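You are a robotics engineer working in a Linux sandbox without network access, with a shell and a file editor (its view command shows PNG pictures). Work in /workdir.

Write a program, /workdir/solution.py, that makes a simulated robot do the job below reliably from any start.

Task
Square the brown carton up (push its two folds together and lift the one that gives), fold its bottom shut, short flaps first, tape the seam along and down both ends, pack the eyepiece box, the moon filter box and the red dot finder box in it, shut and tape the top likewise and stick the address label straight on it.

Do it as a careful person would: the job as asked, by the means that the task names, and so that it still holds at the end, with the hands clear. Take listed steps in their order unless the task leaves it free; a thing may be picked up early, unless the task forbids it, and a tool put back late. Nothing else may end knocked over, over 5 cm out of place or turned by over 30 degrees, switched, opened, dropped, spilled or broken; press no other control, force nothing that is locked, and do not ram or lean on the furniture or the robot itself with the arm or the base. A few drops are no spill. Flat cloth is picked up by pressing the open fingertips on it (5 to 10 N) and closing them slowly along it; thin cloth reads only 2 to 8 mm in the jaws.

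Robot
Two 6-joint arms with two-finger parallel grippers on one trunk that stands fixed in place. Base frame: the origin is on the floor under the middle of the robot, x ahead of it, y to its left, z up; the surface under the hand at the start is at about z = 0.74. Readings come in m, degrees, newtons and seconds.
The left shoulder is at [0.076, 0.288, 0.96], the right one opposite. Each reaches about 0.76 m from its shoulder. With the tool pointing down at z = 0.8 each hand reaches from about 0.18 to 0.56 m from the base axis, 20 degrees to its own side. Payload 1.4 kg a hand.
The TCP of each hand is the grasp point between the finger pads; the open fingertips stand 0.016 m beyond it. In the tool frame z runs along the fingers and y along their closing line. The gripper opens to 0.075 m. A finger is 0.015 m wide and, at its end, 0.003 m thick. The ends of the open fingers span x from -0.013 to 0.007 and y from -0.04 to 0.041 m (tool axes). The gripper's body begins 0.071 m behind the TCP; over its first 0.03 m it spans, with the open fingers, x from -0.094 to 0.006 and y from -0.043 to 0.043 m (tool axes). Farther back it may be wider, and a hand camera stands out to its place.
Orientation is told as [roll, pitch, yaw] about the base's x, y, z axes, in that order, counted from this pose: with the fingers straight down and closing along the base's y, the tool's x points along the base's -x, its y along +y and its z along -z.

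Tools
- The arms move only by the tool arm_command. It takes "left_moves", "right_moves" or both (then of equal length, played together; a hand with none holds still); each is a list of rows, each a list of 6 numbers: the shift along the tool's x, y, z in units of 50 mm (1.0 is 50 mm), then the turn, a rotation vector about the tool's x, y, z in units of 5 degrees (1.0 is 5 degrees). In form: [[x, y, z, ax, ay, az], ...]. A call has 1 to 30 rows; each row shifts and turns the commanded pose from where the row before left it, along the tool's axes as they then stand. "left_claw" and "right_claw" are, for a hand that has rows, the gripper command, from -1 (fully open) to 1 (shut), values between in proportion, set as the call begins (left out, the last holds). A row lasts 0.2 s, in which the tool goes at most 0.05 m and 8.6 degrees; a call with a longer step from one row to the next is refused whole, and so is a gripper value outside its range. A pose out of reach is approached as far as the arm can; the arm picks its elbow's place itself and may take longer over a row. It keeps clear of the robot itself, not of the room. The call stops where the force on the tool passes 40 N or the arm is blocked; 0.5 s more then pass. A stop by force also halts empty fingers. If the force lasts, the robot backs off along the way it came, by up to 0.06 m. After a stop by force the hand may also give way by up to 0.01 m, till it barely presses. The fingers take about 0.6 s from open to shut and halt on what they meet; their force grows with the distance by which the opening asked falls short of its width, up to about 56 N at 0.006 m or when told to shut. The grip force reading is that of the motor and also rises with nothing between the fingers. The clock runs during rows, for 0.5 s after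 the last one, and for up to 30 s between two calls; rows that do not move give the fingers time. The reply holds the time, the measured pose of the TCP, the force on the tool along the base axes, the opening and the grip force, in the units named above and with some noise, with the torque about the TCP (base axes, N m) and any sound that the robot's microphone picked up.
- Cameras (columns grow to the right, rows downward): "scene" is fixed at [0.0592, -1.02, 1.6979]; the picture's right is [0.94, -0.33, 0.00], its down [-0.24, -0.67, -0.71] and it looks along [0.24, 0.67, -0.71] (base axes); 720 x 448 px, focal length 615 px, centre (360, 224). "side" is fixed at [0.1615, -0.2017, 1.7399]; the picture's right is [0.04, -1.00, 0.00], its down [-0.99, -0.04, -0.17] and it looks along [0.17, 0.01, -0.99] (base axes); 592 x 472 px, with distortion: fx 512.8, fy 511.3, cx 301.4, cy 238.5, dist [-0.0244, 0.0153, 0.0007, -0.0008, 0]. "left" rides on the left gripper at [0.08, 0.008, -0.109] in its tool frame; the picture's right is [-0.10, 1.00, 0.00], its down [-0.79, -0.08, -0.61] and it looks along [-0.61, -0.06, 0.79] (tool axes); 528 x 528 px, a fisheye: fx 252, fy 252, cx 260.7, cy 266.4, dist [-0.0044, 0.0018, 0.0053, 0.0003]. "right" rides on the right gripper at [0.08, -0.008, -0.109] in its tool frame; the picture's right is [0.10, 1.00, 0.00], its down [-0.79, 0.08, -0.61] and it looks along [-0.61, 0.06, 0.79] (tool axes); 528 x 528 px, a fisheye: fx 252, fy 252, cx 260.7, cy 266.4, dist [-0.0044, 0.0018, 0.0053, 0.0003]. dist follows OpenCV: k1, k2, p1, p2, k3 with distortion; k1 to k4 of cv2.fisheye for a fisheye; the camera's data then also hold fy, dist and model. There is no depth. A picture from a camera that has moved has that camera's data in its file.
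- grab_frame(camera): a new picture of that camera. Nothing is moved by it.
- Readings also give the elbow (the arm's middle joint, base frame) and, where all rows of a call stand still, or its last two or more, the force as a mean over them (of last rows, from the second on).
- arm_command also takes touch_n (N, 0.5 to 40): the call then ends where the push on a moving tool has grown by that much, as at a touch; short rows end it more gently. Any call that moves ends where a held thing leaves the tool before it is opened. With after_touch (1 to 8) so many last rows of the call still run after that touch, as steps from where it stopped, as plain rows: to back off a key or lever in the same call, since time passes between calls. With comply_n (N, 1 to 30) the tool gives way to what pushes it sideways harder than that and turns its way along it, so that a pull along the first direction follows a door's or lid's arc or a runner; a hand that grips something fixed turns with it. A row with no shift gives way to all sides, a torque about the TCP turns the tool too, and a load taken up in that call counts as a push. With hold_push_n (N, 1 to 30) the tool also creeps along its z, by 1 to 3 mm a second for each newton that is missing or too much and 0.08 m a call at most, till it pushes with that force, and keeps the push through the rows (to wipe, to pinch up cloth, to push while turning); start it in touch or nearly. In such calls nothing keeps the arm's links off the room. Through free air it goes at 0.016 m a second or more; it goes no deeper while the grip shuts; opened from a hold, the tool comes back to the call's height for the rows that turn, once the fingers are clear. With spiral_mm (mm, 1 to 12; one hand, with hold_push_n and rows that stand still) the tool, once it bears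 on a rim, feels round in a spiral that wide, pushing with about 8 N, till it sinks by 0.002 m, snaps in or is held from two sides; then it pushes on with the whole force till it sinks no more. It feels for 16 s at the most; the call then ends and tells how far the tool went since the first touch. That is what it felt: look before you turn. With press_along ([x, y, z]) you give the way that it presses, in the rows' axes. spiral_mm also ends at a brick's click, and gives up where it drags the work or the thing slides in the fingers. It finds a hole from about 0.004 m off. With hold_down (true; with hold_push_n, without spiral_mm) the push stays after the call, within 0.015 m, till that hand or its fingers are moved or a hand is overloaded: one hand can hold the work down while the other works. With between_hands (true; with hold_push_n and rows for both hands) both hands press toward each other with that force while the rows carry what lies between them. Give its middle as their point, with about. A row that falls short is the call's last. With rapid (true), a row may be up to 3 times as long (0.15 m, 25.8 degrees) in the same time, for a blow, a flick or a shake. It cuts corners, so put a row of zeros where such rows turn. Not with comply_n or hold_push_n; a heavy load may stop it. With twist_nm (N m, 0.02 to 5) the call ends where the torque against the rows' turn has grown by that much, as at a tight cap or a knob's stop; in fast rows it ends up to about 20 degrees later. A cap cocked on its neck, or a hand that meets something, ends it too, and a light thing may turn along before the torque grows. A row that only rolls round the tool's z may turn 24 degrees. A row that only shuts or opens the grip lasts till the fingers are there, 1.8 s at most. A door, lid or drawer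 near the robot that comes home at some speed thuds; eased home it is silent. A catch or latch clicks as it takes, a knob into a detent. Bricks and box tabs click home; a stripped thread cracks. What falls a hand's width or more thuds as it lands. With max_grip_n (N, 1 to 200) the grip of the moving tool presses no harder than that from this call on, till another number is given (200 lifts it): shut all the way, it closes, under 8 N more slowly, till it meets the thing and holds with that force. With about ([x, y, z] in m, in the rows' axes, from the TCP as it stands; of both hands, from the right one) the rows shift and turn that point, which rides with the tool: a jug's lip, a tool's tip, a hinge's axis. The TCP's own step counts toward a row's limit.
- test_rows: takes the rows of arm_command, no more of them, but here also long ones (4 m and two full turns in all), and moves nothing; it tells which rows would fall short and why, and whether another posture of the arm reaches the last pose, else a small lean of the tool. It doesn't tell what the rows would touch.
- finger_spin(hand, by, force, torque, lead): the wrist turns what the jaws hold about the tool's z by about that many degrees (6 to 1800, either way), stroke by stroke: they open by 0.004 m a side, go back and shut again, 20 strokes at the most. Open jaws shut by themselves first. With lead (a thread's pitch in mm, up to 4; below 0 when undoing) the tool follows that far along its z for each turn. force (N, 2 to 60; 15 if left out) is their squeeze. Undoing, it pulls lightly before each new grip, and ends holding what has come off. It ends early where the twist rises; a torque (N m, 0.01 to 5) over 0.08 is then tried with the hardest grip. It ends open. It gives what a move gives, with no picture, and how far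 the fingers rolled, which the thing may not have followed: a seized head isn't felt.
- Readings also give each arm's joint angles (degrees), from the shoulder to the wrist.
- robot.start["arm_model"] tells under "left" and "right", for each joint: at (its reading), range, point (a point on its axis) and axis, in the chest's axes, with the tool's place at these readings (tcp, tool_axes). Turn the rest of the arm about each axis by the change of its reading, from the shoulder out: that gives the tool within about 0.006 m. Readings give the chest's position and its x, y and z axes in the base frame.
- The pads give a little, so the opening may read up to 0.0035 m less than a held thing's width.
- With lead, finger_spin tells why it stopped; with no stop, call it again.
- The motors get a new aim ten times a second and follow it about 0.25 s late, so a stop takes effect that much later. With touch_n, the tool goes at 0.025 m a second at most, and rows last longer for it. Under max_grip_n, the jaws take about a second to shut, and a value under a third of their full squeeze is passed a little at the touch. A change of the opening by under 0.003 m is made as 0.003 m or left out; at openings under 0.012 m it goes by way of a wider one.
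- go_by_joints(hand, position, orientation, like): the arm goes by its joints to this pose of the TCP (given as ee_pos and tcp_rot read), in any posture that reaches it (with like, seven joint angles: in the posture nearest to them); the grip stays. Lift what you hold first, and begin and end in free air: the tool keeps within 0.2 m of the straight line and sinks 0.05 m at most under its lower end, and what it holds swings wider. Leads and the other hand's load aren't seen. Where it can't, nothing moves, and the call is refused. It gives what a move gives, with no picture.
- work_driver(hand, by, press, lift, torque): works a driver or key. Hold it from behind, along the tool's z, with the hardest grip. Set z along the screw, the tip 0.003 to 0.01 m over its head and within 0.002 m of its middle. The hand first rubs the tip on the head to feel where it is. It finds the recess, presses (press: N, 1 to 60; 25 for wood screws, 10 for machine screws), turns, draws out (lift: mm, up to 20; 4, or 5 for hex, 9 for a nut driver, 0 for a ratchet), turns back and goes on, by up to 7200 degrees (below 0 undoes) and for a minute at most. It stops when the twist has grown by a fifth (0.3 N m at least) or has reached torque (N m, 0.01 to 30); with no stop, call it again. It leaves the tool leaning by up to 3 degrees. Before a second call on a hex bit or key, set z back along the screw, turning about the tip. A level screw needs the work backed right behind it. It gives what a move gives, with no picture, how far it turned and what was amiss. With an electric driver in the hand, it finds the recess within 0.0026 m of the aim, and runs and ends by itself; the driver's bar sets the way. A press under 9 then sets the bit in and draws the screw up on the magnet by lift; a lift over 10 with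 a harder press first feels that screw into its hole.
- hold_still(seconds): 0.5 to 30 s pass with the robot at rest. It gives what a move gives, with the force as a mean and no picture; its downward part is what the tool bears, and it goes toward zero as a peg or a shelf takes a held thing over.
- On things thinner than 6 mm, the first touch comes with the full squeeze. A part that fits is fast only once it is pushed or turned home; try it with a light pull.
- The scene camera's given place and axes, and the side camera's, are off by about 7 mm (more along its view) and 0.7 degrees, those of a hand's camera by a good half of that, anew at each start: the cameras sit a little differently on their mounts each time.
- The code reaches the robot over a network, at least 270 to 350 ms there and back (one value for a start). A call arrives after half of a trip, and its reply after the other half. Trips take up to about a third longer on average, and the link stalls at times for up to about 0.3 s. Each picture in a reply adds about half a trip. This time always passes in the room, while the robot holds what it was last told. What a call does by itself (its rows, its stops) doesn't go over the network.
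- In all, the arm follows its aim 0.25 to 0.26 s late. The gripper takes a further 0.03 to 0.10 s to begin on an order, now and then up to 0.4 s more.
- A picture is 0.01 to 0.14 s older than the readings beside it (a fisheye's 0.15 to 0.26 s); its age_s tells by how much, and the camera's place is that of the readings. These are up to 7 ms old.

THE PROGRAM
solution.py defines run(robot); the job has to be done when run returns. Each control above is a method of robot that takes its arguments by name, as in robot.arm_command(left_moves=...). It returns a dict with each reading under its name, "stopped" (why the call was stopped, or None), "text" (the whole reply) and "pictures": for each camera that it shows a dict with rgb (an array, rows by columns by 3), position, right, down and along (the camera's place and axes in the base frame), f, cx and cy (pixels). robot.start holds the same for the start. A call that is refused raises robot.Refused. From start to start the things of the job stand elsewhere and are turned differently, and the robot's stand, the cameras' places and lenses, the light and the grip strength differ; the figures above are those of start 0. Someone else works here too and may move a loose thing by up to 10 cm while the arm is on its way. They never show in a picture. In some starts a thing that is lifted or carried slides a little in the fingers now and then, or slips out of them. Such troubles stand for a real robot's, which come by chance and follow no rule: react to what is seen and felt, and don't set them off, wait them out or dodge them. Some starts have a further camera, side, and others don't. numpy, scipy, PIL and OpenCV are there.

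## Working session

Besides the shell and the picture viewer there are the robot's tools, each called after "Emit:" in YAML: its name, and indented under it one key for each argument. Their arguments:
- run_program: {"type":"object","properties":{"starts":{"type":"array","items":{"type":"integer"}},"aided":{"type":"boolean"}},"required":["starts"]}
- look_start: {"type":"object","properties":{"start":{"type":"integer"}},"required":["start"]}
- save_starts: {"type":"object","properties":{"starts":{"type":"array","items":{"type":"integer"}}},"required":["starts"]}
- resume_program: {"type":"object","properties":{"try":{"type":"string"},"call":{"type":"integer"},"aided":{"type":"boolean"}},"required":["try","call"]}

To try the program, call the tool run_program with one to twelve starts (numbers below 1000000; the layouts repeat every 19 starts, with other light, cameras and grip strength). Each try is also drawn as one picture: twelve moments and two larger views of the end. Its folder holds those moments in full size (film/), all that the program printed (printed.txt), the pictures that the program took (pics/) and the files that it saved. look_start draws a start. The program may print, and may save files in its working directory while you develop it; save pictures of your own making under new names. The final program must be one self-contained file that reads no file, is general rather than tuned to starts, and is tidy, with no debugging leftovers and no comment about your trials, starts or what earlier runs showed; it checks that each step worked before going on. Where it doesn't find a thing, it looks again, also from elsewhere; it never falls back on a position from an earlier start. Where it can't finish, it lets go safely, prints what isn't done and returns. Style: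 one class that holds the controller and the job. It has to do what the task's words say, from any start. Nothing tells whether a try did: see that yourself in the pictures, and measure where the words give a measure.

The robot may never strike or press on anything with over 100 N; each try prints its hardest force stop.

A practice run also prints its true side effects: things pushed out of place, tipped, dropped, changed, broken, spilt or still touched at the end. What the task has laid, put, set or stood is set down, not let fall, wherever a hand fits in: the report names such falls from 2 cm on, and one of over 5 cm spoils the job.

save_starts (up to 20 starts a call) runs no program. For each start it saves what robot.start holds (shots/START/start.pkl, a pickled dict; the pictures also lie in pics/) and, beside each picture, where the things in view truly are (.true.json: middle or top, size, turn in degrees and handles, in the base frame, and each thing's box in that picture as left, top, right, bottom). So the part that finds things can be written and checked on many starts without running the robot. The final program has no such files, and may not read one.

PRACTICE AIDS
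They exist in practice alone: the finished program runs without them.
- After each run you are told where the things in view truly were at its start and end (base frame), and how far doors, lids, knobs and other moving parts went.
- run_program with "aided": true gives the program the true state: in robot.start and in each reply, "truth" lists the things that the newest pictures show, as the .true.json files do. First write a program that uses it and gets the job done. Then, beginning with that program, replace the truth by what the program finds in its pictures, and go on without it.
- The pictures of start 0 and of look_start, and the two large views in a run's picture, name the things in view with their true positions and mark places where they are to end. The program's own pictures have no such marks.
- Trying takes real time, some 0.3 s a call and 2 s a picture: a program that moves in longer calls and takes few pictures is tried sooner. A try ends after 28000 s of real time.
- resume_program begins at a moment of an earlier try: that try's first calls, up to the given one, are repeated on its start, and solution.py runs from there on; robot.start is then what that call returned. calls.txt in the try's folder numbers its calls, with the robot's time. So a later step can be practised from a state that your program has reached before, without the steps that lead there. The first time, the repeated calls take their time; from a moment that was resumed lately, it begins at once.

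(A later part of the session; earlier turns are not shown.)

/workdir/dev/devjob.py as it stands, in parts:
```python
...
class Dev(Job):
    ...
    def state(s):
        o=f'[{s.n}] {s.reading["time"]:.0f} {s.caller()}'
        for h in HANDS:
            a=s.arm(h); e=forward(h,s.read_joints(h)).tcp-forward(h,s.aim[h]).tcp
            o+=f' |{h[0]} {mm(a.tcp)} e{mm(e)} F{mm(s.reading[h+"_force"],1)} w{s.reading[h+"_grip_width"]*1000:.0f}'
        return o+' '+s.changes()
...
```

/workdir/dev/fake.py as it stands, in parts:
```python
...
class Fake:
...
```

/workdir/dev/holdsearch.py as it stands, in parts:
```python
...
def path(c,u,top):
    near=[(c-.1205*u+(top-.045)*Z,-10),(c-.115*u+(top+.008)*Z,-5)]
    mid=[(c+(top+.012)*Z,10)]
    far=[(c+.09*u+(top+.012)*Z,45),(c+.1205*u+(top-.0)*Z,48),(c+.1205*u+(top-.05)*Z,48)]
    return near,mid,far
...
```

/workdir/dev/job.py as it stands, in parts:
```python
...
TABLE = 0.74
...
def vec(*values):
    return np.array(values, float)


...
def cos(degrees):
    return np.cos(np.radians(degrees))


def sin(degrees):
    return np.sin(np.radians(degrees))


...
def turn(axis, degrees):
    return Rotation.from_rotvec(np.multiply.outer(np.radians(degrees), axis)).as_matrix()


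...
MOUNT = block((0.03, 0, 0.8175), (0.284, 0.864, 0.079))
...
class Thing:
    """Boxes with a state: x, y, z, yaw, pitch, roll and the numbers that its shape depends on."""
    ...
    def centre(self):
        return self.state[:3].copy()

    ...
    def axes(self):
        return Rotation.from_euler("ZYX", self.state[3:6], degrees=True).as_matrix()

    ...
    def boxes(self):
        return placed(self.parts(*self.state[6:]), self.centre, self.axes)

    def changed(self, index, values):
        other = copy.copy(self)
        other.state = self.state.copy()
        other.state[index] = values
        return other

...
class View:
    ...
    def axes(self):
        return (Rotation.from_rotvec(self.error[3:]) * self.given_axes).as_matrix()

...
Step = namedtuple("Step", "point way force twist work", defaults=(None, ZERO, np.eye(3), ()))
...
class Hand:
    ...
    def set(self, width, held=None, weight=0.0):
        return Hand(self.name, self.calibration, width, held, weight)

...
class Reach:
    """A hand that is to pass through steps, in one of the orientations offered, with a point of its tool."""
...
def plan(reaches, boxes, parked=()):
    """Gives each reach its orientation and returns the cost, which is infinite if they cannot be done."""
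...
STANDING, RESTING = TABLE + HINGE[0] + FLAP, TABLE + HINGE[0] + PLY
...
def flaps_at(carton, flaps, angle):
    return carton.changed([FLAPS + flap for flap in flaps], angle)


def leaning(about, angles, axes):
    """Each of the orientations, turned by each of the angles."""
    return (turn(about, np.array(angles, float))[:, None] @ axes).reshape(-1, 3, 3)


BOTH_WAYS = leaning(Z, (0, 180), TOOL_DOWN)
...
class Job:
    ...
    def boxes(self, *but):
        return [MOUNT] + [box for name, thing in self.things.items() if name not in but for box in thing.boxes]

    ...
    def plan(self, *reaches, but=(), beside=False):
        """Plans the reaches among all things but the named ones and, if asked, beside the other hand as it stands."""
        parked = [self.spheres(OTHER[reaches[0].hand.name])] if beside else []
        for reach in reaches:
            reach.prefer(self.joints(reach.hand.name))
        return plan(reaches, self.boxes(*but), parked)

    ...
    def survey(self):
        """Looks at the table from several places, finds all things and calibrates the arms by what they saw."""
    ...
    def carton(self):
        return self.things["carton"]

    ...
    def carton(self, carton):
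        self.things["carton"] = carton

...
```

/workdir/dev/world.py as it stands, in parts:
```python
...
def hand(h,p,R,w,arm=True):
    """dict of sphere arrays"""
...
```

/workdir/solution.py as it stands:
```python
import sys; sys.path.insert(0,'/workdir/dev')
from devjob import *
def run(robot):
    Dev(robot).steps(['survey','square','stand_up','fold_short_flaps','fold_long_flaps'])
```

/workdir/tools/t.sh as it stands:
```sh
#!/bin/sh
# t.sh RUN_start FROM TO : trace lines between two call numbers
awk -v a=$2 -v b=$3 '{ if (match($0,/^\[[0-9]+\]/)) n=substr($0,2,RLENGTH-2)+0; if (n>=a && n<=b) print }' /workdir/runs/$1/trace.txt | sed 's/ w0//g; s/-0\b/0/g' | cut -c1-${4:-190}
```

```bash
cd /workdir; cat src/c_vision.py
```

```text
# ---------------------------------------------------------------- pictures

COLOURS = {"blue": (200, 245, 0.35), "green": (100, 170, 0.3), "orange": (16, 29, 0.7), "red": (-15, 14, 0.5)}
FAINT_EDGE = 0.025
ON_TABLE = vec(0.01, 0.01, 0, 5)


def sample(image, pixels):
    flat = np.float32(pixels).reshape(-1, 2)
    grid = np.vstack([flat, np.zeros((-len(flat) % 512 + 512, 2), np.float32)]).reshape(-1, 512, 2)
    values = cv2.remap(image, grid, None, cv2.INTER_LINEAR).reshape(-1, *image.shape[2:])
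    return values[:len(flat)].reshape(pixels.shape[:-1] + image.shape[2:])


def blur(image, sigma):
    return cv2.GaussianBlur(image, (0, 0), sigma)


def gradients(image):
    return [cv2.Sobel(image, -1, dx, 1 - dx, ksize=3, scale=1 / 8).reshape(*image.shape[:2], -1) for dx in (1, 0)]


class View:
    """A picture and its camera, whose true pose differs from the given one by a shift and a rotation vector."""

    def __init__(self, name, picture, joints):
        self.name, self.rgb, self.joints = name, picture["rgb"], joints
        self.fisheye = picture.get("model") == "fisheye"
        self.lens = vec(*picture.get("dist", [0] * 5))
        self.focus = vec(picture["f"], picture.get("fy", picture["f"]))
        self.middle = vec(picture["cx"], picture["cy"])
        self.given_eye = vec(*picture["position"])
        self.given_axes = Rotation.from_matrix(np.column_stack([picture[k] for k in ("right", "down", "along")]))
        self.error = np.zeros(6)
        self.gradient = gradients(blur(np.log(np.float32(self.rgb) + 15), 0.7))
        self.hsv = cv2.cvtColor(blur(np.float32(self.rgb) / 255, 0.7), cv2.COLOR_RGB2HSV)
        self.free, self.fields = None, {}

    @property
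    def eye(self):
        return self.given_eye + self.error[:3]

    @property
    def axes(self):
        return (Rotation.from_rotvec(self.error[3:]) * self.given_axes).as_matrix()

    def nudged(self, step):
        other = copy.copy(self)
        other.error = self.error + step
        return other

    def project(self, points):
        x, y, z = np.moveaxis((points - self.eye.astype(points.dtype)) @ self.axes.astype(points.dtype), -1, 0)
        k = self.lens.astype(points.dtype)
        if self.fisheye:
            radius = np.hypot(x, y) + 1e-9
            angle = np.arctan2(radius, z)
            scale = angle * np.polyval([k[3], k[2], k[1], k[0], 1], angle * angle) / radius
            x, y = x * scale, y * scale
        else:
            x, y = x / np.maximum(z, 0.01), y / np.maximum(z, 0.01)
            square = np.minimum(x * x + y * y, 2)
            scale = np.polyval([k[4], k[1], k[0], 1], square) + 2 * k[2] * y + 2 * k[3] * x
            x, y = x * scale + k[3] * square, y * scale + k[2] * square
        return np.stack([x, y], -1) * self.focus + self.middle

    def rays(self, pixels):
        """Directions, in the camera's own axes, that fall on the pixels."""
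        guess = (pixels - self.middle) / self.focus
        for _ in range(6):
            angle = norm(guess)[:, None] if self.fisheye else np.arctan(norm(guess))[:, None]
            rays = np.hstack([unit(guess) * np.sin(angle), np.cos(angle)])
            guess = guess + (pixels - self.project(self.eye + rays @ self.axes.T)) / self.focus
        return rays

    def mask(self, centres, radii):
        """Marks the pixels that are neither outside the lens's circle nor covered by the spheres."""
        self.free = np.zeros(self.rgb.shape[:2], np.uint8)
        self.free[4:-4, 4:-4] = 1
        if self.fisheye:
            self.free[norm(np.moveaxis(np.indices(self.free.shape)[::-1], 0, -1) - self.middle) > 1.07 * self.focus[0]] = 0
        far = norm(centres - self.eye)
        shown = (far > radii + 0.025) & ((centres - self.eye) @ self.axes[:, 2] > 0.1 * far)
        for (u, v), size in zip(self.project(centres[shown]), radii[shown] / far[shown] * self.focus[0]):
            cv2.circle(self.free, (int(u), int(v)), int(1.1 * size + 7), 0, -1)

    def sees(self, points, boxes=()):
        seen = sample(self.free, self.project(points)) > 0
        seen[seen] = ~hidden(points[seen], self.eye, boxes)
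        return seen

    def sees_edges(self, edges, boxes):
        facing = dot(edges[:, 2:], (self.eye - edges[:, 0])[:, None]).max(1) > 0
        facing[facing] = self.sees(edges[facing, 0], boxes)
        return facing

    def coloured(self, colour):
        hue, saturation, value = np.moveaxis(self.hsv, -1, 0)
        if colour == "white":
            return np.float32((saturation < 0.27) & (value > 0.6 * np.percentile(value, 98)))
        low, high, least = COLOURS[colour]
        return np.float32(((hue - low) % 360 < high - low) & (saturation > least) & (value > 0.08))

    def crossings(self, points, ways):
        """Pixels of edge points and the directions across their edges."""
        pixels = self.project(points)
        return pixels, unit(self.project(points + 0.002 * ways) - pixels)[..., ::-1] * vec(1, -1)

    def edge_fit(self, points, ways, colour, sigma):
        """How well the picture's edges, smeared by sigma pixels, run through the points along their ways."""
        if (colour, sigma) not in self.fields:
            across, down = gradients(0.3 * blur(self.coloured(colour), 1)) if colour else self.gradient
            weight = self.free / ((across ** 2 + down ** 2).sum(2) + 2 * FAINT_EDGE ** 2)
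            field = np.dstack([(across ** 2 - down ** 2).sum(2) * weight, 2 * (across * down).sum(2) * weight])
            self.fields[colour, sigma] = (blur(field, sigma) - blur(field, 3 * sigma)) * sigma
        pixels, normals = self.crossings(points, ways)
        field = sample(self.fields[colour, sigma], pixels)
        nx, ny = normals[..., 0], normals[..., 1]
        return field[..., 0] * (nx * nx - ny * ny) + field[..., 1] * 2 * nx * ny

    def nearest_edges(self, pixels, normals, reach):
        """Offset along each normal to the likeliest edge within reach, and its strength from 0 to 1."""
        offsets = np.arange(-reach - 1, reach + 1.1, 0.5 if reach < 4 else 1.0)
        tangents = normals[:, ::-1] * vec(1, -1)
        spots = (pixels[:, None, None] + offsets[:, None, None] * normals[:, None, None]
                 + vec(-3, 0, 3)[:, None] * tangents[:, None, None])
        gx, gy = (sample(image, spots) for image in self.gradient)
        nx, ny = np.float32(normals.T)[..., None, None, None]
        steep = np.maximum(norm((gx * nx + gy * ny).mean(2)) - 0.7 * norm(gx * ny - gy * nx).mean(2), 0)
        steep *= sample(self.free, spots[:, :, 1])
        before, here, after = steep[:, :-2], steep[:, 1:-1], steep[:, 2:]
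        strength = ((here >= before) & (here > after)) * here ** 2 / (here ** 2 + FAINT_EDGE ** 2)
        strength *= np.exp(-0.5 * (offsets[1:-1] / (0.6 * reach)) ** 2)
        vertex = 0.5 * (before - after) / np.minimum(before - 2 * here + after, -1e-9) * (offsets[1] - offsets[0])
        best = np.arange(len(pixels)), strength.argmax(1)
        return offsets[1:-1][best[1]] + np.clip(vertex[best], -1, 1), strength[best]


class Calibration:
    """For each arm the joints' offsets and the camera's mounting error, then the fixed camera's error."""

    FIRST = {LEFT: 0, RIGHT: 12, "scene": 24}

    def __init__(self):
        arm = np.r_[np.radians([1.5, 3, 3, 3.5, 2, 3]), [0.003, 0.003, 0.004], np.radians([0.35] * 3)]
        self.mean = np.zeros(30)
        self.spread = np.diag(np.r_[arm, arm, [0.007] * 3, np.radians([0.6] * 3)] ** 2)
        for hand in HANDS:  # Amid the workspace the offsets turn the tool but hardly shift it.
            arm, effect = forward(hand, inverse(hand, vec(0.3, 0.15 * SIDE[hand], 0.93), TOOL_DOWN)), np.zeros((3, 30))
            effect[:, self.FIRST[hand]:][:, :6] = levers(arm, arm.tcp).T
            self.update(effect, np.zeros(3), 0.003 ** 2 * np.eye(3))

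    def offsets(self, hand):
        return self.mean[self.FIRST[hand]:][:6]

    def effect(self, view):
        """How the view's error depends on the calibration."""
        rows, first = np.zeros((6, 30)), self.FIRST[view.name]
        if view.name in HANDS:
            arm = forward(view.name, view.joints)
            rows[:, first:first + 6] = np.hstack([levers(arm, view.given_eye), arm.spindles]).T
            rows[:, first + 6:first + 12] = np.kron(np.eye(2), arm.axes)
        else:
            rows[:, first:] = np.eye(6)
        return rows

    def update(self, effect, observed, noise):
        gain = self.spread @ effect.T @ np.linalg.inv(effect @ self.spread @ effect.T + noise)
        self.mean = self.mean + gain @ (observed - effect @ self.mean)
        self.spread = self.spread - gain @ effect @ self.spread

    def learn_mounting(self, views):
        """Finds the open fingertips, which stay dark in all pictures of one hand's camera."""
        view = views[0].nudged(-views[0].error)
        arm = forward(view.name, view.joints)
        brightest = np.max([each.hsv[..., 2] for each in views], 0)
        mounting = self.effect(view) * (np.arange(30) % 12 >= 6)
        for side in (-1, 1):
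            tip = arm.tcp + arm.axes @ vec(0.007, side * (OPEN / 2 + 0.0015), TIP)
            expected = view.project(tip)
            u, v = expected.astype(int) - 18
            patch = cv2.resize(brightest[v:v + 44, u:u + 36], None, fx=4, fy=4, interpolation=cv2.INTER_CUBIC)
            dark = patch < (np.percentile(patch, 10) + np.median(patch[:24])) / 2
            labels = cv2.connectedComponents(np.uint8(dark))[1]
            rows, columns = np.nonzero(labels == np.argmax(np.bincount(labels[-1], dark[-1])))
            found = vec(u + columns[rows < rows.min() + 8].mean() / 4 - 0.4, v + rows.min() / 4 - 1)
            if norm(found - expected) < 17:
                slopes = np.column_stack([view.nudged(step).project(tip) - expected for step in 1e-5 * np.eye(6)]) / 1e-5
                self.update(slopes @ mounting, found - expected, 0.7 ** 2 * np.eye(2))


class Sight:
    """Pictures of one unchanged scene, and what is known about their cameras' errors."""

    def __init__(self, views, calibration):
        self.views = views
        self.effect = np.vstack([calibration.effect(view) for view in views])
        slack = [np.r_[[0.0015] * 3, [0.005] * 3] * (1 if view.name in HANDS else 0.2) for view in views]
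        self.slack = np.diag(np.concatenate(slack) ** 2)
        self.certainty = np.linalg.inv(self.effect @ calibration.spread @ self.effect.T + self.slack)
        self.errors = self.effect @ calibration.mean
        self.views = self.with_errors(self.errors)

    def with_errors(self, errors):
        return [view.nudged(error - view.error) for view, error in zip(self.views, errors.reshape(-1, 6))]

    def teach(self, calibration):
        calibration.update(self.effect, self.errors, self.slack)

    @staticmethod
    def solve(certainty, drift, slopes, misses, weights, scale):
        """One robust Gauss-Newton step; drift is how far the unknowns already are from their prior."""
        step = np.zeros(len(drift))
        for _ in range(4):
            weighted = slopes.T * (weights / (1 + ((misses - slopes @ step) / scale) ** 2) ** 2)
            total = weighted @ slopes + certainty
            step = np.linalg.solve(total, weighted @ misses - certainty @ drift)
        return step, total

    def tie(self):
        """Turns the views so that the rays to the same features meet."""
        finder, features, pairs = cv2.SIFT_create(900, contrastThreshold=0.015), [], []
        for view in self.views:
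            points, looks = finder.detectAndCompute(cv2.cvtColor(view.rgb, cv2.COLOR_RGB2GRAY),
                                                    cv2.erode(view.free, np.ones((7, 7), np.uint8)))
            pixels = vec(*[point.pt for point in points]) - 0.25
            features.append((pixels, view.rays(pixels), np.sqrt(looks / looks.sum(1, keepdims=True))))
        for (i, a), (j, b) in itertools.combinations(enumerate(features), 2):
            unlike = 1 - a[2] @ b[2].T
            match, two = unlike.argmin(1), np.partition(unlike, 1, axis=1)[:, :2]
            good = (two[:, 0] < 0.6 * two[:, 1]) & (unlike.argmin(0)[match] == np.arange(len(match)))
            good &= norm(a[0] - b[0][match]) > 5
            if good.any() and norm(self.views[i].eye - self.views[j].eye) > 0.05:
                pairs.append((i, j, a[1][good], b[1][match[good]]))

        def skew(first, second, first_rays, second_rays):
            base, a, b = unit(second.eye - first.eye), first_rays @ first.axes.T, second_rays @ second.axes.T
            return 250 * dot(np.cross(base, a), b) / np.sqrt(2 - (a @ base) ** 2 - (b @ base) ** 2)

        errors, steps = self.errors, 1e-6 * np.eye(6)
        for scale in (16, 10, 6, 3, 1.5, 1.5):
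            views, slopes, misses, weights = self.with_errors(errors), [], [], []
            for i, j, *rays in pairs:
                miss = skew(views[i], views[j], *rays)
                slope = np.zeros((len(miss), len(views), 6))
                slope[:, i] = np.transpose([skew(views[i].nudged(step), views[j], *rays) - miss for step in steps])
                slope[:, j] = np.transpose([skew(views[i], views[j].nudged(step), *rays) - miss for step in steps])
                slopes.append(slope.reshape(len(miss), -1) / 1e-6)
                misses.append(-miss)
                weights.append(np.full(len(miss), 1 / scale ** 2 / (1 + len(miss) / 20)))
            step, total = self.solve(self.certainty, errors - self.errors, np.vstack(slopes), np.concatenate(misses),
                                     np.concatenate(weights), scale)
            errors = errors + step
        self.errors, self.certainty, self.views = errors, total, self.with_errors(errors)

    def share(self, points, colour, boxes=()):
        """The share of the sightings of the points in which they have the colour."""
        seen = [sample(view.coloured(colour), view.project(points[view.sees(points, boxes)])) for view in self.views]
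        return np.concatenate(seen + [[0]]).mean()

    def spot(self, colour, radius, low, high):
        """The place within the bounds that has the colour, that far around, in the most views."""
        grid = np.mgrid[tuple(slice(a, b + 1e-6, 0.008) for a, b in zip(low, high))].reshape(3, -1).T
        votes, voters = 0, 0.5
        for view in self.views:
            pixels = view.project(grid)
            size = radius * view.focus[0] / np.clip(norm((vec(*low) + high) / 2 - view.eye), 0.3, 2)
            free = sample(view.free, pixels)
            votes, voters = votes + free * sample(blur(view.coloured(colour), 0.6 * size), pixels), voters + free
        return grid[np.argmax(votes / voters)]

    def scan(self, thing, index, values, others=()):
        """The thing with that one of the values in its state which fits the edges best."""
        def agreement(guess):
            edges, total = outline.of(guess), 0
            for view in self.views:
                seen = edges[view.sees_edges(edges, guess.boxes + list(others))]
                total += view.edge_fit(seen[:, 0], seen[:, 1], None, 2).sum()
            return total

        outline = Outline(thing, 0.012)
        return max((thing.changed(index, value) for value in values), key=agreement)

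    def search(self, thing, spans, others=(), count=3):
        """Likely places of the thing within (x, y, yaw) of where it is, each after its score."""
        size = max(norm(box.centre - thing.centre) + norm(box.half) for box in thing.boxes)
        edges = Outline(thing, np.clip(size / 8, 0.008, 0.05)).of(thing)
        shifts = [np.linspace(-span, span, 2 * int(span / 0.007) + 1) for span in spans[:2]]
        shifts = np.float32([(x, y, 0) for x, y in itertools.product(*shifts)])
        yaws = np.linspace(-spans[2], spans[2], 2 * int(np.radians(spans[2]) * size / 0.01) + 1)
        scores = np.zeros((len(yaws), len(shifts)))
        nearest = sorted(self.views, key=lambda view: -view.sees(edges[:, 0]).mean() / norm(thing.centre - view.eye))[:5]
        for row, yaw in zip(scores, yaws):
            twist, turned = turn(Z, yaw), thing.changed(3, thing.yaw + yaw)
            moved = edges @ twist.T
            moved[:, 0] += thing.centre - twist @ thing.centre
            for view in nearest:
                seen = np.float32(moved[view.sees_edges(moved, turned.boxes + list(others))])
                sigma = max(1.5, round(0.0045 * view.focus[0] / norm(thing.centre - view.eye)))
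                row += view.edge_fit(seen[:, 0] + shifts[:, None], seen[:, 1], thing.colour, sigma).sum(1)
        found = []
        for _ in range(count):
            i, j = np.unravel_index(scores.argmax(), scores.shape)
            found.append((scores[i, j], thing.changed(slice(4), np.r_[thing.centre + shifts[j], thing.yaw + yaws[i]])))
            scores[np.ix_(np.radians(abs(yaws - yaws[i])) * size < 0.02, norm(shifts - shifts[j]) < 0.015)] = -np.inf
        return found

    def fit(self, things, spreads, others=(), reaches=(6, 4, 3, 2), keep=False):
        """Fits things and cameras to the edges. Returns the things and how much of each one's outline was found."""
        outlines = [Outline(thing, 0.009) for thing in things]
        free = [np.flatnonzero(spread) for spread in spreads]
        firsts = np.cumsum([len(self.errors)] + [len(indices) for indices in free])
        prior = np.concatenate([self.errors] + [thing.state[indices] for thing, indices in zip(things, free)])
        certainty = np.diag(np.concatenate([0 * self.errors] + [vec(*s)[i] ** -2 for s, i in zip(spreads, free)]))
        certainty[:firsts[0], :firsts[0]] = self.certainty
        unknowns = prior
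        for reach in reaches:
            views = self.with_errors(unknowns[:firsts[0]])
            boxes = [box for thing in things for box in thing.boxes] + list(others)
            slopes, misses, weights, scores = [], [], [], []
            for thing, outline, indices, first in zip(things, outlines, free, firsts):
                edges, found = outline.of(thing), [[0] * 10]
                moved = [outline.of(thing.changed(i, thing.state[i] + 1e-5))[:, 0] for i in indices]
                for k, view in enumerate(views):
                    seen = view.sees_edges(edges, boxes)
                    if seen.sum() < 5:
                        continue
                    points = edges[seen, 0]
                    pixels, normals = view.crossings(points, edges[seen, 1])
                    miss, strength = view.nearest_edges(pixels, normals, reach)
                    slope = np.zeros((len(points), len(prior)))
                    for column, step in enumerate(1e-5 * np.eye(6), 6 * k):
                        slope[:, column] = dot(view.nudged(step).project(points) - pixels, normals) / 1e-5
                    for column, places in enumerate(moved, first):
                        slope[:, column] = dot(view.project(places[seen]) - pixels, normals) / 1e-5
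                    slopes.append(slope)
                    misses.append(miss)
                    weights.append(strength * 0.3)
                    found.append(strength)
                scores.append(np.concatenate(found).mean())
            if not slopes:
                return things, scores
            step, total = self.solve(certainty, unknowns - prior, np.vstack(slopes), np.concatenate(misses),
                                     np.concatenate(weights), reach / 2.5)
            unknowns = unknowns + step
            things = [thing.changed(i, unknowns[first:][:len(i)]) for thing, i, first in zip(things, free, firsts)]
        if keep:
            self.errors = unknowns[:firsts[0]]
            self.certainty = np.linalg.inv(np.linalg.inv(total)[:firsts[0], :firsts[0]])
            self.views = self.with_errors(self.errors)
        return things, scores

    def locate(self, guesses, spans, spread=ON_TABLE, others=(), count=3):
        """The best fit of a thing within (x, y, yaw) of one of the guesses, and its score."""
        likely = sorted((pair for guess in guesses for pair in self.search(guess, spans, others, count)), key=lambda pair: -pair[0])
        (best,), (score,) = max((self.fit([thing], [spread], others) for _, thing in likely[:count]), key=lambda fit: fit[1])
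        return best, score
```

```bash
cd /workdir; tools/t.sh 053_start4 60 200 230; ls runs/053_start4 runs/053_start4/my runs/053_start4/film; cat runs/019_start4/solution.py | head -60
```

```text
[61] 149 travel |l 422,-38,774 e5,-2,4 F1,0,0 |r 380,-296,925 e-4,-1,0 F-2,0,0 
[62] 151 overbe |l 421,-51,751 e7,7,13 F-1,5,6 |r 377,-292,896 e1,-2,5 F0,-1,0 
[63] 155 overbe |l 413,-38,756 e-5,-2,-9 F3,-1,-2 |r 390,-180,892 e5,1,7 F0,0,1 C=398,-177,742,-97,0 W=60
[64] 159 overbe |l 437,90,874 e-3,0,-13 F0,-1,-1 |r 397,-127,855 e-3,-4,4 F-1,-1,1 C=411,-83,742,-97,0 W=38
[65] 162 overbe |l 437,90,874 e-3,0,-13 F0,0,-1 |r 386,-222,931 e1,0,-3 F1,1,0 W=41
[66] 164 travel |l 432,-23,982 e-2,3,-13 F0,0,-1 |r 316,-252,1036 e1,-1,3 F1,0,1 
[70] 168 travel |l 396,-72,1028 e-1,0,-11 F0,1,0 |r 291,-229,1031 e-1,0,2 F1,0,1 
  track 73 sc60 at 397,-141,793 y-97 err -7,-2,0 y0.5 W41/41 fl 0,0,0,0 {} guess 2,40,-25 y1
  73 push_f l0.5/t30a83c173 r1.1/t6a-97c173
[74] 198 travel |l 414,38,779 e2,-2,4 F1,0,0 |r 374,-314,876 e-5,3,2 F-1,0,1 
[75] 200 feel |l 412,43,755 e2,-5,15 F0,0,5 |r 372,-315,846 e1,2,4 F0,-1,1 
[76] 202 push_f |l 411,40,755 e1,12,5 F-1,5,5 |r 375,-282,852 e-11,-27,7 F-2,-8,6 C=413,-71,742,-98,0 W=45
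[77] 205 push_f |l 411,37,758 e-2,54,-37 F0,11,-1 |r 375,-281,852 e-7,-46,8 F-1,-12,11 
[78] 206 push_f |l 411,38,757 e-1,39,-23 F-2,9,0 |r 376,-273,861 e-11,-37,2 F-2,-9,7 W=50
[79] 210 push_f |l 403,-52,759 e4,7,-3 F0,2,0 |r 387,-209,883 e-5,-9,3 F-1,-2,-1 C=397,-168,751,-102,4 W=120
[80] 212 push_f |l 400,-48,756 e-3,1,-9 F2,-1,-2 |r 363,-357,882 e-2,3,-2 F1,0,-1 C=401,-168,742,-97,0 W=68
[81] 214 push_f |l 397,-27,771 e-2,-1,-8 F2,-1,-2 |r 359,-376,901 e-3,4,-6 F1,0,0 
[82] 217 travel |l 391,-48,992 e0,2,-12 F0,0,-2 |r 314,-358,962 e1,-1,-3 F2,-1,-1 
  track 85 sc63 at 394,-196,813 y-97 err -4,0,0 y0.2 W68/68 fl 0,0,0,0 {} guess 9,0,0 y-1
  85 overbe l0.3/t54a90c180 r0.4/t9a-90c105
[86] 223 travel |l 418,-27,774 e1,-1,4 F0,-1,1 |r 381,-275,928 e-3,0,1 F-2,0,-2 
[87] 224 overbe |l 419,-40,751 e4,8,12 F-1,6,6 |r 378,-274,901 e1,-1,7 F1,-1,2 
[88] 228 overbe |l 415,-27,756 e-3,-1,-9 F2,-1,-1 |r 391,-163,900 e6,11,16 F-2,0,5 W=112
[89] 233 overbe |l 433,102,875 e-5,2,-12 F0,0,-2 |r 396,-110,868 e-1,2,18 F-2,-2,7 W=135
[90] 235 overbe |l 434,102,875 e-5,2,-12 F0,0,0 |r 388,-204,936 e-2,0,-5 F3,1,1 C=402,-170,742,-97,0 W=86
[91] 238 travel |l 436,-15,985 e0,1,-11 F-1,2,-1 |r 309,-321,971 e2,0,0 F1,0,0 
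  track 94 sc60 at 397,-177,818 y-97 err -4,-2,0 y0.0 W88/86 fl 0,0,0,0 {} guess 0,-6,0 y0
== 94 square t=238 cpu=80 wall=343
  94 swing l0.2/t45a77c-144 r1.0/t54a-112c32
[95] 244 travel |l 381,-22,825 e6,2,4 F2,1,0 |r 332,-318,823 e0,-2,4 F0,-1,1 
[96] 246 settle |l 380,-21,824 e5,3,3 F0,0,0 |r 332,-318,823 e0,-1,4 F0,-1,0 
[97] 247 settle |l 379,-23,825 e5,3,1 F0,0,0 |r 338,-321,820 e-2,1,2 F0,-1,0 
[98] 248 settle |l 379,-23,825 e4,3,-2 F0,1,0 |r 333,-318,819 e0,2,0 F1,0,-1 
[99] 250 swing |l 376,-53,833 e2,12,-8 F-3,4,1 |r 335,-294,821 e2,-8,-6 F1,-6,-1 C=399,-168,742,-98,0 W=83
[100] 255 swing |l 367,-44,959 e0,0,-4 F2,0,0 |r 472,-237,947 e-2,0,3 F-1,1,0 C=400,-141,742,-101,0 W=73
[101] 258 swing |l 342,-16,912 e2,-3,-6 F2,-2,-1 |r 496,-270,914 e1,2,4 F-3,2,0 
[102] 260 travel |l 408,50,993 e-2,0,-9 F0,-1,-1 |r 340,-316,987 e3,0,0 F2,-1,-1 
[106] 264 travel |l 364,-14,1056 e1,-2,-8 F1,1,-1 |r 334,-289,1023 e2,-1,2 F0,0,0 
  track 109 sc26 at 420,-140,866 y125 err 25,23,51 y46.0 W88/72 fl 0,0,0,0 {} guess 0,0,0 y0
UNFINISHED stand_up: the carton was lost from sight
runs/053_start4:
calls.txt
film
film.png
log.pkl
my
pics
printed.txt
solution.py
state109.pkl
state16.pkl
state23.pkl
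state35.pkl
state48.pkl
state60.pkl
state73.pkl
state85.pkl
state94.pkl
trace.txt

runs/053_start4/film:
00_0s.png
01_16s.png
02_46s.png
03_65s.png
04_79s.png
05_93s.png
06_132s.png
07_155s.png
08_170s.png
09_219s.png
10_255s.png
11_265s.png

runs/053_start4/my:
002_left.pkl
002_left.png
003_right.pkl
003_right.png
005_left.pkl
005_left.png
006_right.pkl
006_right.png
008_left.pkl
008_left.png
009_right.pkl
009_right.png
011_left.pkl
011_left.png
012_right.pkl
012_right.png
014_left.pkl
014_left.png
015_right.pkl
015_right.png
016_scene.pkl
016_scene.png
021_left.pkl
021_left.png
022_right.pkl
022_right.png
023_scene.pkl
023_scene.png
033_left.pkl
033_left.png
034_right.pkl
034_right.png
035_scene.pkl
035_scene.png
042_left.pkl
042_left.png
043_right.pkl
043_right.png
044_scene.pkl
044_scene.png
046_left.pkl
046_left.png
047_right.pkl
047_right.png
048_scene.pkl
048_scene.png
058_left.pkl
058_left.png
059_right.pkl
059_right.png
060_scene.pkl
060_scene.png
067_left.pkl
067_left.png
068_right.pkl
068_right.png
069_scene.pkl
069_scene.png
071_left.pkl
071_left.png
072_right.pkl
072_right.png
073_scene.pkl
073_scene.png
083_left.pkl
083_left.png
084_right.pkl
084_right.png
085_scene.pkl
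085_scene.png
092_left.pkl
092_left.png
093_right.pkl
093_right.png
094_scene.pkl
094_scene.png
103_left.pkl
103_left.png
104_right.pkl
104_right.png
105_scene.pkl
105_scene.png
107_left.pkl
107_left.png
108_right.pkl
108_right.png
109_scene.pkl
109_scene.png
import sys; sys.path.insert(0,'/workdir/dev')
from core import *
def run(robot):
    s=Core(robot); s.changes()
    t=s.T['brown carton']; c=V(*t['centre'][:2],0.825)+V(-0.035,-0.011,0)
    n={L:-Y,Rt:Y}
    def ori(h,ph): return rot(Y,ph)@rot(X,-35 if h==L else 35)@rot(Z,-20 if h==L else 20)@DOWN
    def P(h,c,ph,gap=0,F=0):
        R=ori(h,ph); at=c-n[h]*(0.1085+gap); return loaded(h,at-support(R,0,n[h]),R,F*n[h]+(0.5*Z if F else 0),at)
    def both(seq,**k): s.move({h:[P(h,*a) for a in seq] for h in n},**k)
    s.move({h:[P(h,c+0.12*Z,-20,0.04)] for h in n})
    both([(c+0.006*Z,-20,0.03)]); both([(c+0.006*Z,-20,0)],v=0.06); both([(c+0.006*Z,-20,0,4)],v=0.05,chk=False); s.show('squeeze'); s.mark()
    for z in (0.03,0.06,0.11):
        both([(c+z*Z,-20,0,4)],v=0.08,chk=False,hold=1); s.show(f'z{z}')
    s.snap('scene')
    both([(c+0.11*Z,10,0,4)],v=0.08,chk=False,hold=1); s.show('rot')
    both([(c+0.11*Z,10,0,2)],v=0.08,chk=False,hold=1); s.show('F2')
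    s.snap('scene'); s.mark()
```

```bash
cd /workdir; cat runs/019_start4/printed.txt | cut -c1-250 | head -30; cat runs/023_start4/solution.py; cat runs/023_start4/printed.txt | cut -c1-250 | head -30; cat tools/mm.py; python tools/mm.py 2 448 053_start4/film/10_255s.png 053_start4/my/094_scene.png 2>&1 | tail -2
```

```text
[75] squeeze |l 348,-21,842 e-3,14,-10 r3,1,1 F0,3,1 w0 |r 346,-256,836 e2,-9,-5 r-2,0,-1 F1,-3,-1 w0 C=396,-131,742,-90,0 W=87 fT=0
== mark 75 t=150.8 
[76] z0.03 |l 345,-20,856 e-5,15,-20 r4,2,1 F-0,2,-1 w0 |r 341,-255,856 e-3,-8,-10 r-2,1,-1 F-1,-2,-2 w0 C=384,-131,756,-90,5 W=85
[77] z0.06 |l 345,-20,886 e-4,15,-19 r4,2,1 F-0,3,-1 w0 |r 342,-255,887 e-2,-8,-8 r-2,1,-1 F-0,-2,-2 w0 C=366,-131,781,-90,17
[78] z0.11 |l 346,-19,932 e-2,14,-22 r4,2,1 F1,2,-2 w0 |r 345,-255,936 e1,-8,-10 r-2,1,-1 F0,-3,-1 w0 C=322,-131,834,-89,45
[80] rot |l 348,-19,948 e-4,11,-7 r3,0,0 F-1,3,-1 w0 |r 351,-256,949 e1,-10,-4 r-2,-2,0 F-2,-2,-0 w0 G=460,-439,769,0,0
[81] F2 |l 349,-18,948 e-3,5,-3 r2,-0,-0 F-1,1,-1 w0 |r 351,-258,948 e1,-4,-1 r-0,-1,-0 F-1,-1,-0 w0 
== mark 82 t=158.8 
import sys; sys.path.insert(0,'/workdir/dev')
from core import *
def run(robot):
    s=Core(robot); s.changes()
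    c=V(0.348,-0.138,0.94)
    def ori(h,ph): return rot(Y,ph)@rot(X,-35 if h==L else 35)@rot(Z,-20 if h==L else 20)@DOWN
    n=(L,Rt); sg={L:1,Rt:-1}
    def P(h,c,yaw,gap=0,F=0):
        Ry=rot(Z,yaw); R=Ry@ori(h,-5); nn=-sg[h]*Ry@Y; at=c-nn*(0.1085+gap); return loaded(h,at-support(R,0,nn),R,F*nn+(0.5*Z if F else 0),at)
    def both(seq,**k): s.move({h:[P(h,*a) for a in seq] for h in n},**k)
    both([(c+0.01*Z,0,0,3),(V(.36,-.11,.95),-15,0,3)],v=0.06,chk=False,hold=5); s.show('carry')
    both([(V(.36,-.11,.932),-15,0,3),(V(.385,-.117,.925),-15,0,3),(V(.395,-.12,.915),-15,0,2)],v=0.04,chk=False); s.show('down')
    both([(V(.395,-.12,.915),-15,0.03,0)],v=0.04,chk=False); s.show('free'); s.mark()
    c,u=s.upright()
    if s.dry: c=V(.41,-.12,.866); u=rot(Z,80)@X
    u=rot(Z,(s.T['left wall']['now']-90)/2)@u; print(c,u)
    Ry=rot(Z,np.degrees(np.arctan2(u[1],u[0]))-90); w=0.05
    R={L:Ry@down(-90,-48),Rt:Ry@down(90,-48)}
    def F(h,a,f=0,gap=0,r=0.058):
        a=np.radians(a); nn=sg[h]*u*np.cos(a)+Z*np.sin(a); at=c+sg[h]*.105*u+.047*Z+r*(Z*np.cos(a)-sg[h]*u*np.sin(a))+(.0035+gap)*nn
        return loaded(h,at-support(R[h],w,-nn)+0.003*Z,R[h],-f*nn,at)
    s.move({h:[F(h,0,0,0.04)] for h in n},claw={h:1-w/.0375 for h in n}); s.move({h:[F(h,0,0,0.006)] for h in n},v=0.06); s.show('pre')
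    for a,f in ((0,1.5),(10,3),(25,4),(45,4),(70,4),(90,4)): s.move({h:[F(h,a,f)] for h in n},v=0.06,chk=a>80); s.show(f'a{a}')
    s.snap('scene'); s.mark()
    s.move({h:[F(h,70),F(h,45)] for h in n},v=0.08); s.show('back')
    for a in (110,125):
        s.move({h:[F(h,90,2),F(h,a,4)] for h in n},v=0.06); s.show(f'a{a}'); s.move({h:[F(h,90),F(h,60)] for h in n},v=0.08); s.show('back')
    s.mark(); s.snap('scene')
[83] carry |l 374,8,960 e-2,8,-5 r2,-0,1 F-2,2,-1 w0 |r 321,-222,960 e2,-5,-4 r-1,1,-0 F1,-2,0 w0 C=292,-89,861,-99,71
[84] down |l 411,-3,929 e-1,4,0 r1,-0,1 F-1,1,-1 w0 |r 348,-231,927 e-5,-2,-1 r-1,1,-1 F-3,0,-1 w0 C=309,-92,866,-99,90 W=80 fT=1
[85] free |l 423,26,925 e-0,-6,2 r-1,-0,0 F1,-1,0 w0 |r 344,-264,923 e-0,2,-0 r-0,-0,-0 F0,0,-1 w0 
== mark 85 t=167.1 
[ 0.382 -0.117  0.866] [0.249 0.968 0.   ]
[87] pre |l 414,17,968 e-2,2,-7 r0,1,0 F-2,1,-1 w50 |r 348,-248,974 e-0,-1,-1 r-0,0,0 F2,-1,-0 w50 
[88] a0 |l 410,7,970 e-2,4,-7 r1,1,0 F0,0,-1 w50 |r 350,-240,975 e-1,-3,-2 r-1,0,0 F0,0,-1 w50 
[89] a10 |l 407,-4,972 e1,8,-6 r1,0,1 F2,1,0 w50 |r 352,-230,975 e-1,-7,-3 r-1,1,-1 F0,-2,0 w50 C=315,-100,866,-89,90 lB=4 rB=4 W=76
[90] a25 |l 400,-20,971 e-1,6,2 r1,0,0 F-2,2,0 w50 |r 355,-214,970 e-1,-5,-2 r-1,0,-0 F0,-2,0 w50 C=316,-103,866,-65,90 W=54
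[91] a45 |l 394,-43,965 e-0,6,0 r1,0,0 F-2,3,-1 w50 |r 362,-192,970 e1,-6,1 r-1,-1,-1 F-0,-2,1 w50 C=319,-111,866,-46,90 rB=2 W=38
[92] a70 |l 394,-51,945 e3,6,6 r0,-0,0 F-2,2,-0 w50 |r 375,-176,965 e14,-1,20 r2,-5,0 F0,-2,7 w50 C=322,-106,866,-39,90 lB=2 W=29
[93] a90 |l 394,-50,924 e3,4,9 r-0,-0,0 F1,0,2 w50 |r 365,-178,929 e5,-3,7 r1,-2,0 F1,-2,1 w50 C=306,-120,866,-30,90 fB=-1 W=33
== mark 94 t=178.8 
[95] back |l 397,-40,957 e-4,2,-16 r2,1,0 F-0,0,-1 w50 |r 361,-193,962 e-2,-3,-10 r-1,2,-1 F-1,-0,-1 w50 C=302,-132,887,-33,92 W=42
[96] a110 |l 395,-56,930 e1,-10,36 r-5,-1,-1 F2,2,10 w50 |r 372,-175,927 e15,7,27 r3,-5,1 F-2,-2,12 w50 C=308,-121,866,-26,90 W=31 fT=-2
[97] back |l 392,-54,960 e-6,1,-4 r1,1,-0 F-4,2,-3 w50 |r 364,-181,955 e-3,-3,-9 r-1,2,-0 F-0,0,-1 w50 C=302,-120,889,-29,88 W=34
[98] a125 |l 394,-44,897 e-3,-7,16 r-3,0,-1 F-2,3,2 w50 |r 363,-188,894 e8,2,7 r1,-1,0 F1,-1,3 w50 C=306,-123,866,-27,90 fT=0
[99] back |l 397,-52,950 e-1,2,-14 r2,1,0 F-1,1,-0 w50 |r 363,-180,956 e-3,-2,-8 r-1,1,-0 F0,-0,-2 w50 C=328,-152,867,-13,90 W=38
== mark 99 t=190.2 
import sys, cv2, glob, numpy as np, os
# mm.py cols height file...   -> v/m.png   (file = RUN/pattern or a path)
cols=int(sys.argv[1]); H=int(sys.argv[2]); fs=[]
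for p in sys.argv[3:]:
    if os.path.exists(p): fs.append(p); continue
    r,pat=p.split('/',1); fs+=sorted(glob.glob(f'/workdir/runs/{int(r):03d}_*/my/{pat}.png'))
ims=[]
for f in fs:
    im=cv2.imread(f); im=cv2.resize(im,(int(im.shape[1]*H/im.shape[0]),H),interpolation=cv2.INTER_AREA if H<im.shape[0] else cv2.INTER_CUBIC)
    t=f.split('/'); cv2.putText(im,(t[-3]+' ' if len(t)>2 else '')+t[-1][:-4],(5,16),0,0.5,(0,255,255),1); ims.append(im)
rows=[np.hstack(ims[i:i+cols]) for i in range(0,len(ims),cols)]; W=max(r.shape[1] for r in rows)
cv2.imwrite('/workdir/v/m.png',np.vstack([np.pad(r,((0,0),(0,W-r.shape[1]),(0,0))) for r in rows])); print(len(fs))
                                                                ~~~^^^
ValueError: invalid literal for int() with base 10: '053_start4'
```

```bash
cd /workdir; python tools/mm.py 2 448 runs/053_start4/film/10_255s.png runs/053_start4/my/094_scene.png; cat runs/053_start4/calls.txt | sed -n 95,103p | cut -c1-200
```

```text
2
95 244.5 s arm_command
96 245.5 s arm_command
97 246.7 s arm_command
98 247.7 s arm_command
99 249.7 s arm_command
100 255.1 s arm_command
101 257.8 s arm_command
102 259.6 s arm_command
103 259.9 s grab_frame
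```

View /workdir/v/m.png

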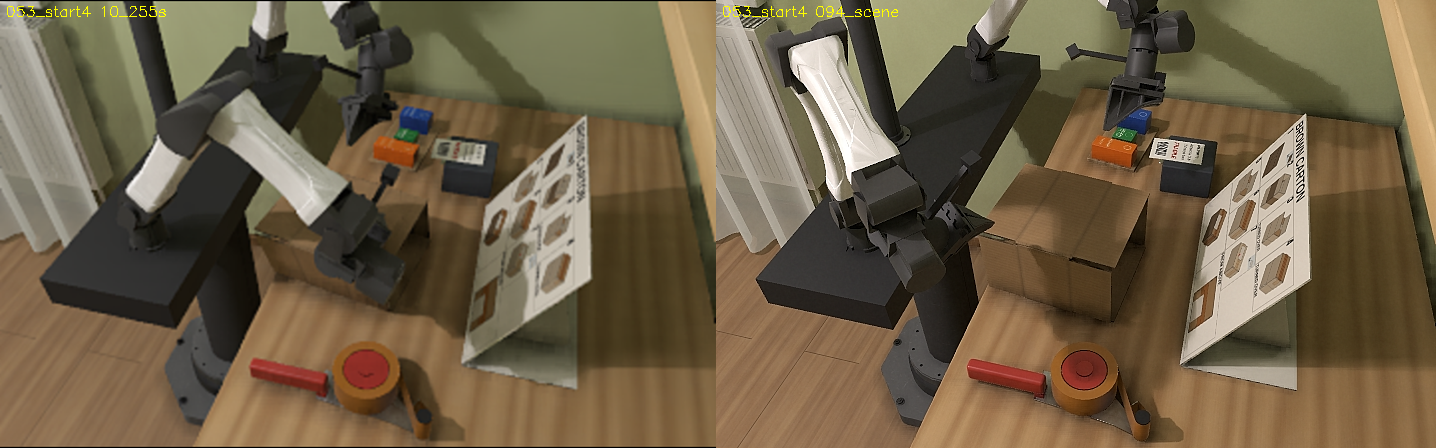

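```bash
cd /workdir
cat > /tmp/p1.py <<'E'
import sys; sys.path.insert(0,'/workdir/dev')
from fake import *; from devjob import *
def pinching(hand, cartons, flap, aside, pitch=0):
    def step(carton, out):
        return Step(carton.boxes[4 + flap].centre + carton.axes @ vec(aside, 0, out), twist=carton.axes, work=carton.boxes)
    steps = [step(cartons[0], 0.06)] + [step(carton, 0.018) for carton in cartons] + [step(cartons[-1], 0.06)]
    return Reach(hand.set(0.04), steps, leaning(Y, range(-77, 78, 7), turn(X,pitch)@BOTH_WAYS))
def tipping(start,end,n=7):
    o=[]
    for s in np.linspace(0,1,n):
        c=start.changed(slice(6),start.state[:6]*(1-s)+s*end.state[:6]); r=c.state[5]
        o.append(c.changed(2,TABLE+(STANDING-TABLE)*cos(r)+(start.centre[2]-TABLE)*sin(r)+0.006*(0<s<1)))
    return o
j=Dev(Fake(4)); j.survey()
for x,y,yaw in [(.397,-.177,-97),(.34,-.15,-90),(.3,-.15,-90),(.46,-.2,-90),(.52,-.2,-80),(.4,-.1,-80),(.4,-.25,-90)]:
    start=Thing(carton_parts,(x,y,.818),yaw,0,90,[86]+[0]*8)
    for endyaw in (-55,yaw):
        end=Thing(carton_parts,(.42,-.14,STANDING),endyaw,0,0,[86]+[0]*8)
        o=[]
        for h in HANDS:
            for pitch in (0,-12,12):
                best=(np.inf,)
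                for aside in (-.06,-.03,0,.03,.06):
                    r=pinching(j.hands[h],tipping(start,end),2,aside,pitch); c=plan([r],[MOUNT]+j.things['table'].boxes)
                    if c<best[0]: best=(c,aside,np.degrees(np.arctan2(r.axes[0,2],-r.axes[2,2])),np.sign(r.axes[0,0]))
                o.append(f'{h[0]}{pitch}:'+(f'{best[0]:.1f}/{best[1]}/{best[2]:.0f}/{best[3]:.0f}' if len(best)>1 else '-'))
        print(x,y,yaw,endyaw,' '.join(o))
E
python /tmp/p1.py
```

```text
0.397 -0.177 -97 -55 l0:- l-12:4.3/-0.03/42/-1 l12:- r0:- r-12:- r12:-
0.397 -0.177 -97 -97 l0:- l-12:- l12:- r0:- r-12:- r12:-
0.34 -0.15 -90 -55 l0:- l-12:4.3/-0.03/42/-1 l12:- r0:- r-12:- r12:-
0.34 -0.15 -90 -90 l0:- l-12:26.3/0/77/-1 l12:- r0:- r-12:- r12:-
0.3 -0.15 -90 -55 l0:- l-12:4.3/-0.03/42/-1 l12:- r0:- r-12:- r12:-
0.3 -0.15 -90 -90 l0:- l-12:26.6/0/77/-1 l12:- r0:- r-12:- r12:-
0.46 -0.2 -90 -55 l0:14.9/0/77/-1 l-12:0.0/-0.06/56/-1 l12:- r0:- r-12:- r12:-
0.46 -0.2 -90 -90 l0:14.9/0/77/-1 l-12:25.3/-0.03/77/-1 l12:- r0:- r-12:- r12:-
0.52 -0.2 -80 -55 l0:0.0/0/63/-1 l-12:0.0/-0.06/56/-1 l12:29.3/0.06/56/-1 r0:- r-12:- r12:-
0.52 -0.2 -80 -80 l0:0.0/0/63/-1 l-12:0.0/-0.03/63/-1 l12:29.5/0.06/63/-1 r0:- r-12:- r12:-
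0.4 -0.1 -80 -55 l0:- l-12:4.3/-0.03/42/-1 l12:- r0:- r-12:- r12:-
0.4 -0.1 -80 -80 l0:- l-12:5.8/0/70/-1 l12:- r0:- r-12:- r12:-
0.4 -0.25 -90 -55 l0:- l-12:4.3/-0.03/42/-1 l12:- r0:- r-12:- r12:-
0.4 -0.25 -90 -90 l0:- l-12:25.3/-0.03/77/-1 l12:- r0:- r-12:- r12:-
```

```bash
cd /workdir; cat > /tmp/p1.py <<'E'
import sys; sys.path.insert(0,'/workdir/dev')
from fake import *; from devjob import *
def pinching(hand, cartons, flap, aside):
    def step(carton, out):
        centre,_,axes=carton.boxes[4 + flap]
        return Step(centre + axes @ vec(aside, 0, out), twist=axes*vec(1,-1,1), work=carton.boxes)
    steps = [step(cartons[0], 0.06)] + [step(carton, 0.018) for carton in cartons] + [step(cartons[-1], 0.06)]
    return Reach(hand.set(0.04), steps, leaning(Y, range(-77, 78, 7), BOTH_WAYS))
def tipping(start,end,flap,bend,n=7):
    o=[]
    for s in np.linspace(0,1,n):
        c=start.changed(slice(6),start.state[:6]*(1-s)+s*end.state[:6]); r=c.state[5]
        o.append(c.changed(2,TABLE+(STANDING-TABLE)*cos(r)+(start.centre[2]-TABLE)*sin(r)+0.006*(0<s<1)))
    o[0]=flaps_at(o[0],[flap],-bend)
    return o
j=Dev(Fake(4)); j.survey()
for x,y,yaw in [(.397,-.177,-97),(.34,-.15,-90),(.3,-.15,-90),(.46,-.2,-90),(.52,-.2,-80),(.4,-.1,-80),(.4,-.25,-90)]:
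    start=Thing(carton_parts,(x,y,.818),yaw,0,90,[86]+[0]*8)
    for endyaw in (-55,):
        end=Thing(carton_parts,(.42,-.14,STANDING),endyaw,0,0,[86]+[0]*8)
        o=[]
        for h in HANDS:
            for flap,bend in ((2,0),(2,6),(2,12),(2,18),(1,0),(3,0)):
                best=(np.inf,)
                for aside in (-.06,-.03,0,.03,.06):
                    if flap!=2 and abs(aside)>.05: continue
                    r=pinching(j.hands[h],tipping(start,end,flap,bend),flap,aside); c=plan([r],[MOUNT]+j.things['table'].boxes)
                    if c<best[0]: best=(c,aside,np.degrees(np.arctan2(r.axes[0,2],-r.axes[2,2])),np.sign(r.axes[0,0]))
                if len(best)>1: o.append(f'{h[0]}{flap},{bend}:'+f'{best[0]:.1f}/{best[1]}/{best[2]:.0f}/{best[3]:.0f}')
        print(x,y,yaw,endyaw,' '.join(o))
E
python /tmp/p1.py
```

```text
0.397 -0.177 -97 -55 l2,6:2.7/0.06/-35/1 l2,12:0.0/0/-49/1 l2,18:0.0/0/-49/1
0.34 -0.15 -90 -55 l2,6:4.6/0.06/-35/1 l2,12:0.0/0/-49/1 l2,18:0.0/0/-49/1
0.3 -0.15 -90 -55 l2,6:3.9/0.06/-35/1 l2,12:0.0/0/-49/1 l2,18:0.0/0/-49/1
0.46 -0.2 -90 -55 l2,0:14.9/0/-77/1 l2,6:0.0/0/-49/1 l2,12:0.0/0/-63/1 l2,18:0.0/0/-63/1
0.52 -0.2 -80 -55 l2,0:0.0/0/-63/1 l2,6:0.0/0/-63/1 l2,12:0.0/0/-63/1 l2,18:0.0/0/-63/1
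0.4 -0.1 -80 -55 l2,6:1.7/0/-49/1 l2,12:0.0/0/-49/1 l2,18:0.0/0/-49/1
0.4 -0.25 -90 -55 l2,6:0.2/0/-63/1 l2,12:0.0/0/-63/1 l2,18:0.0/0/-63/1
```

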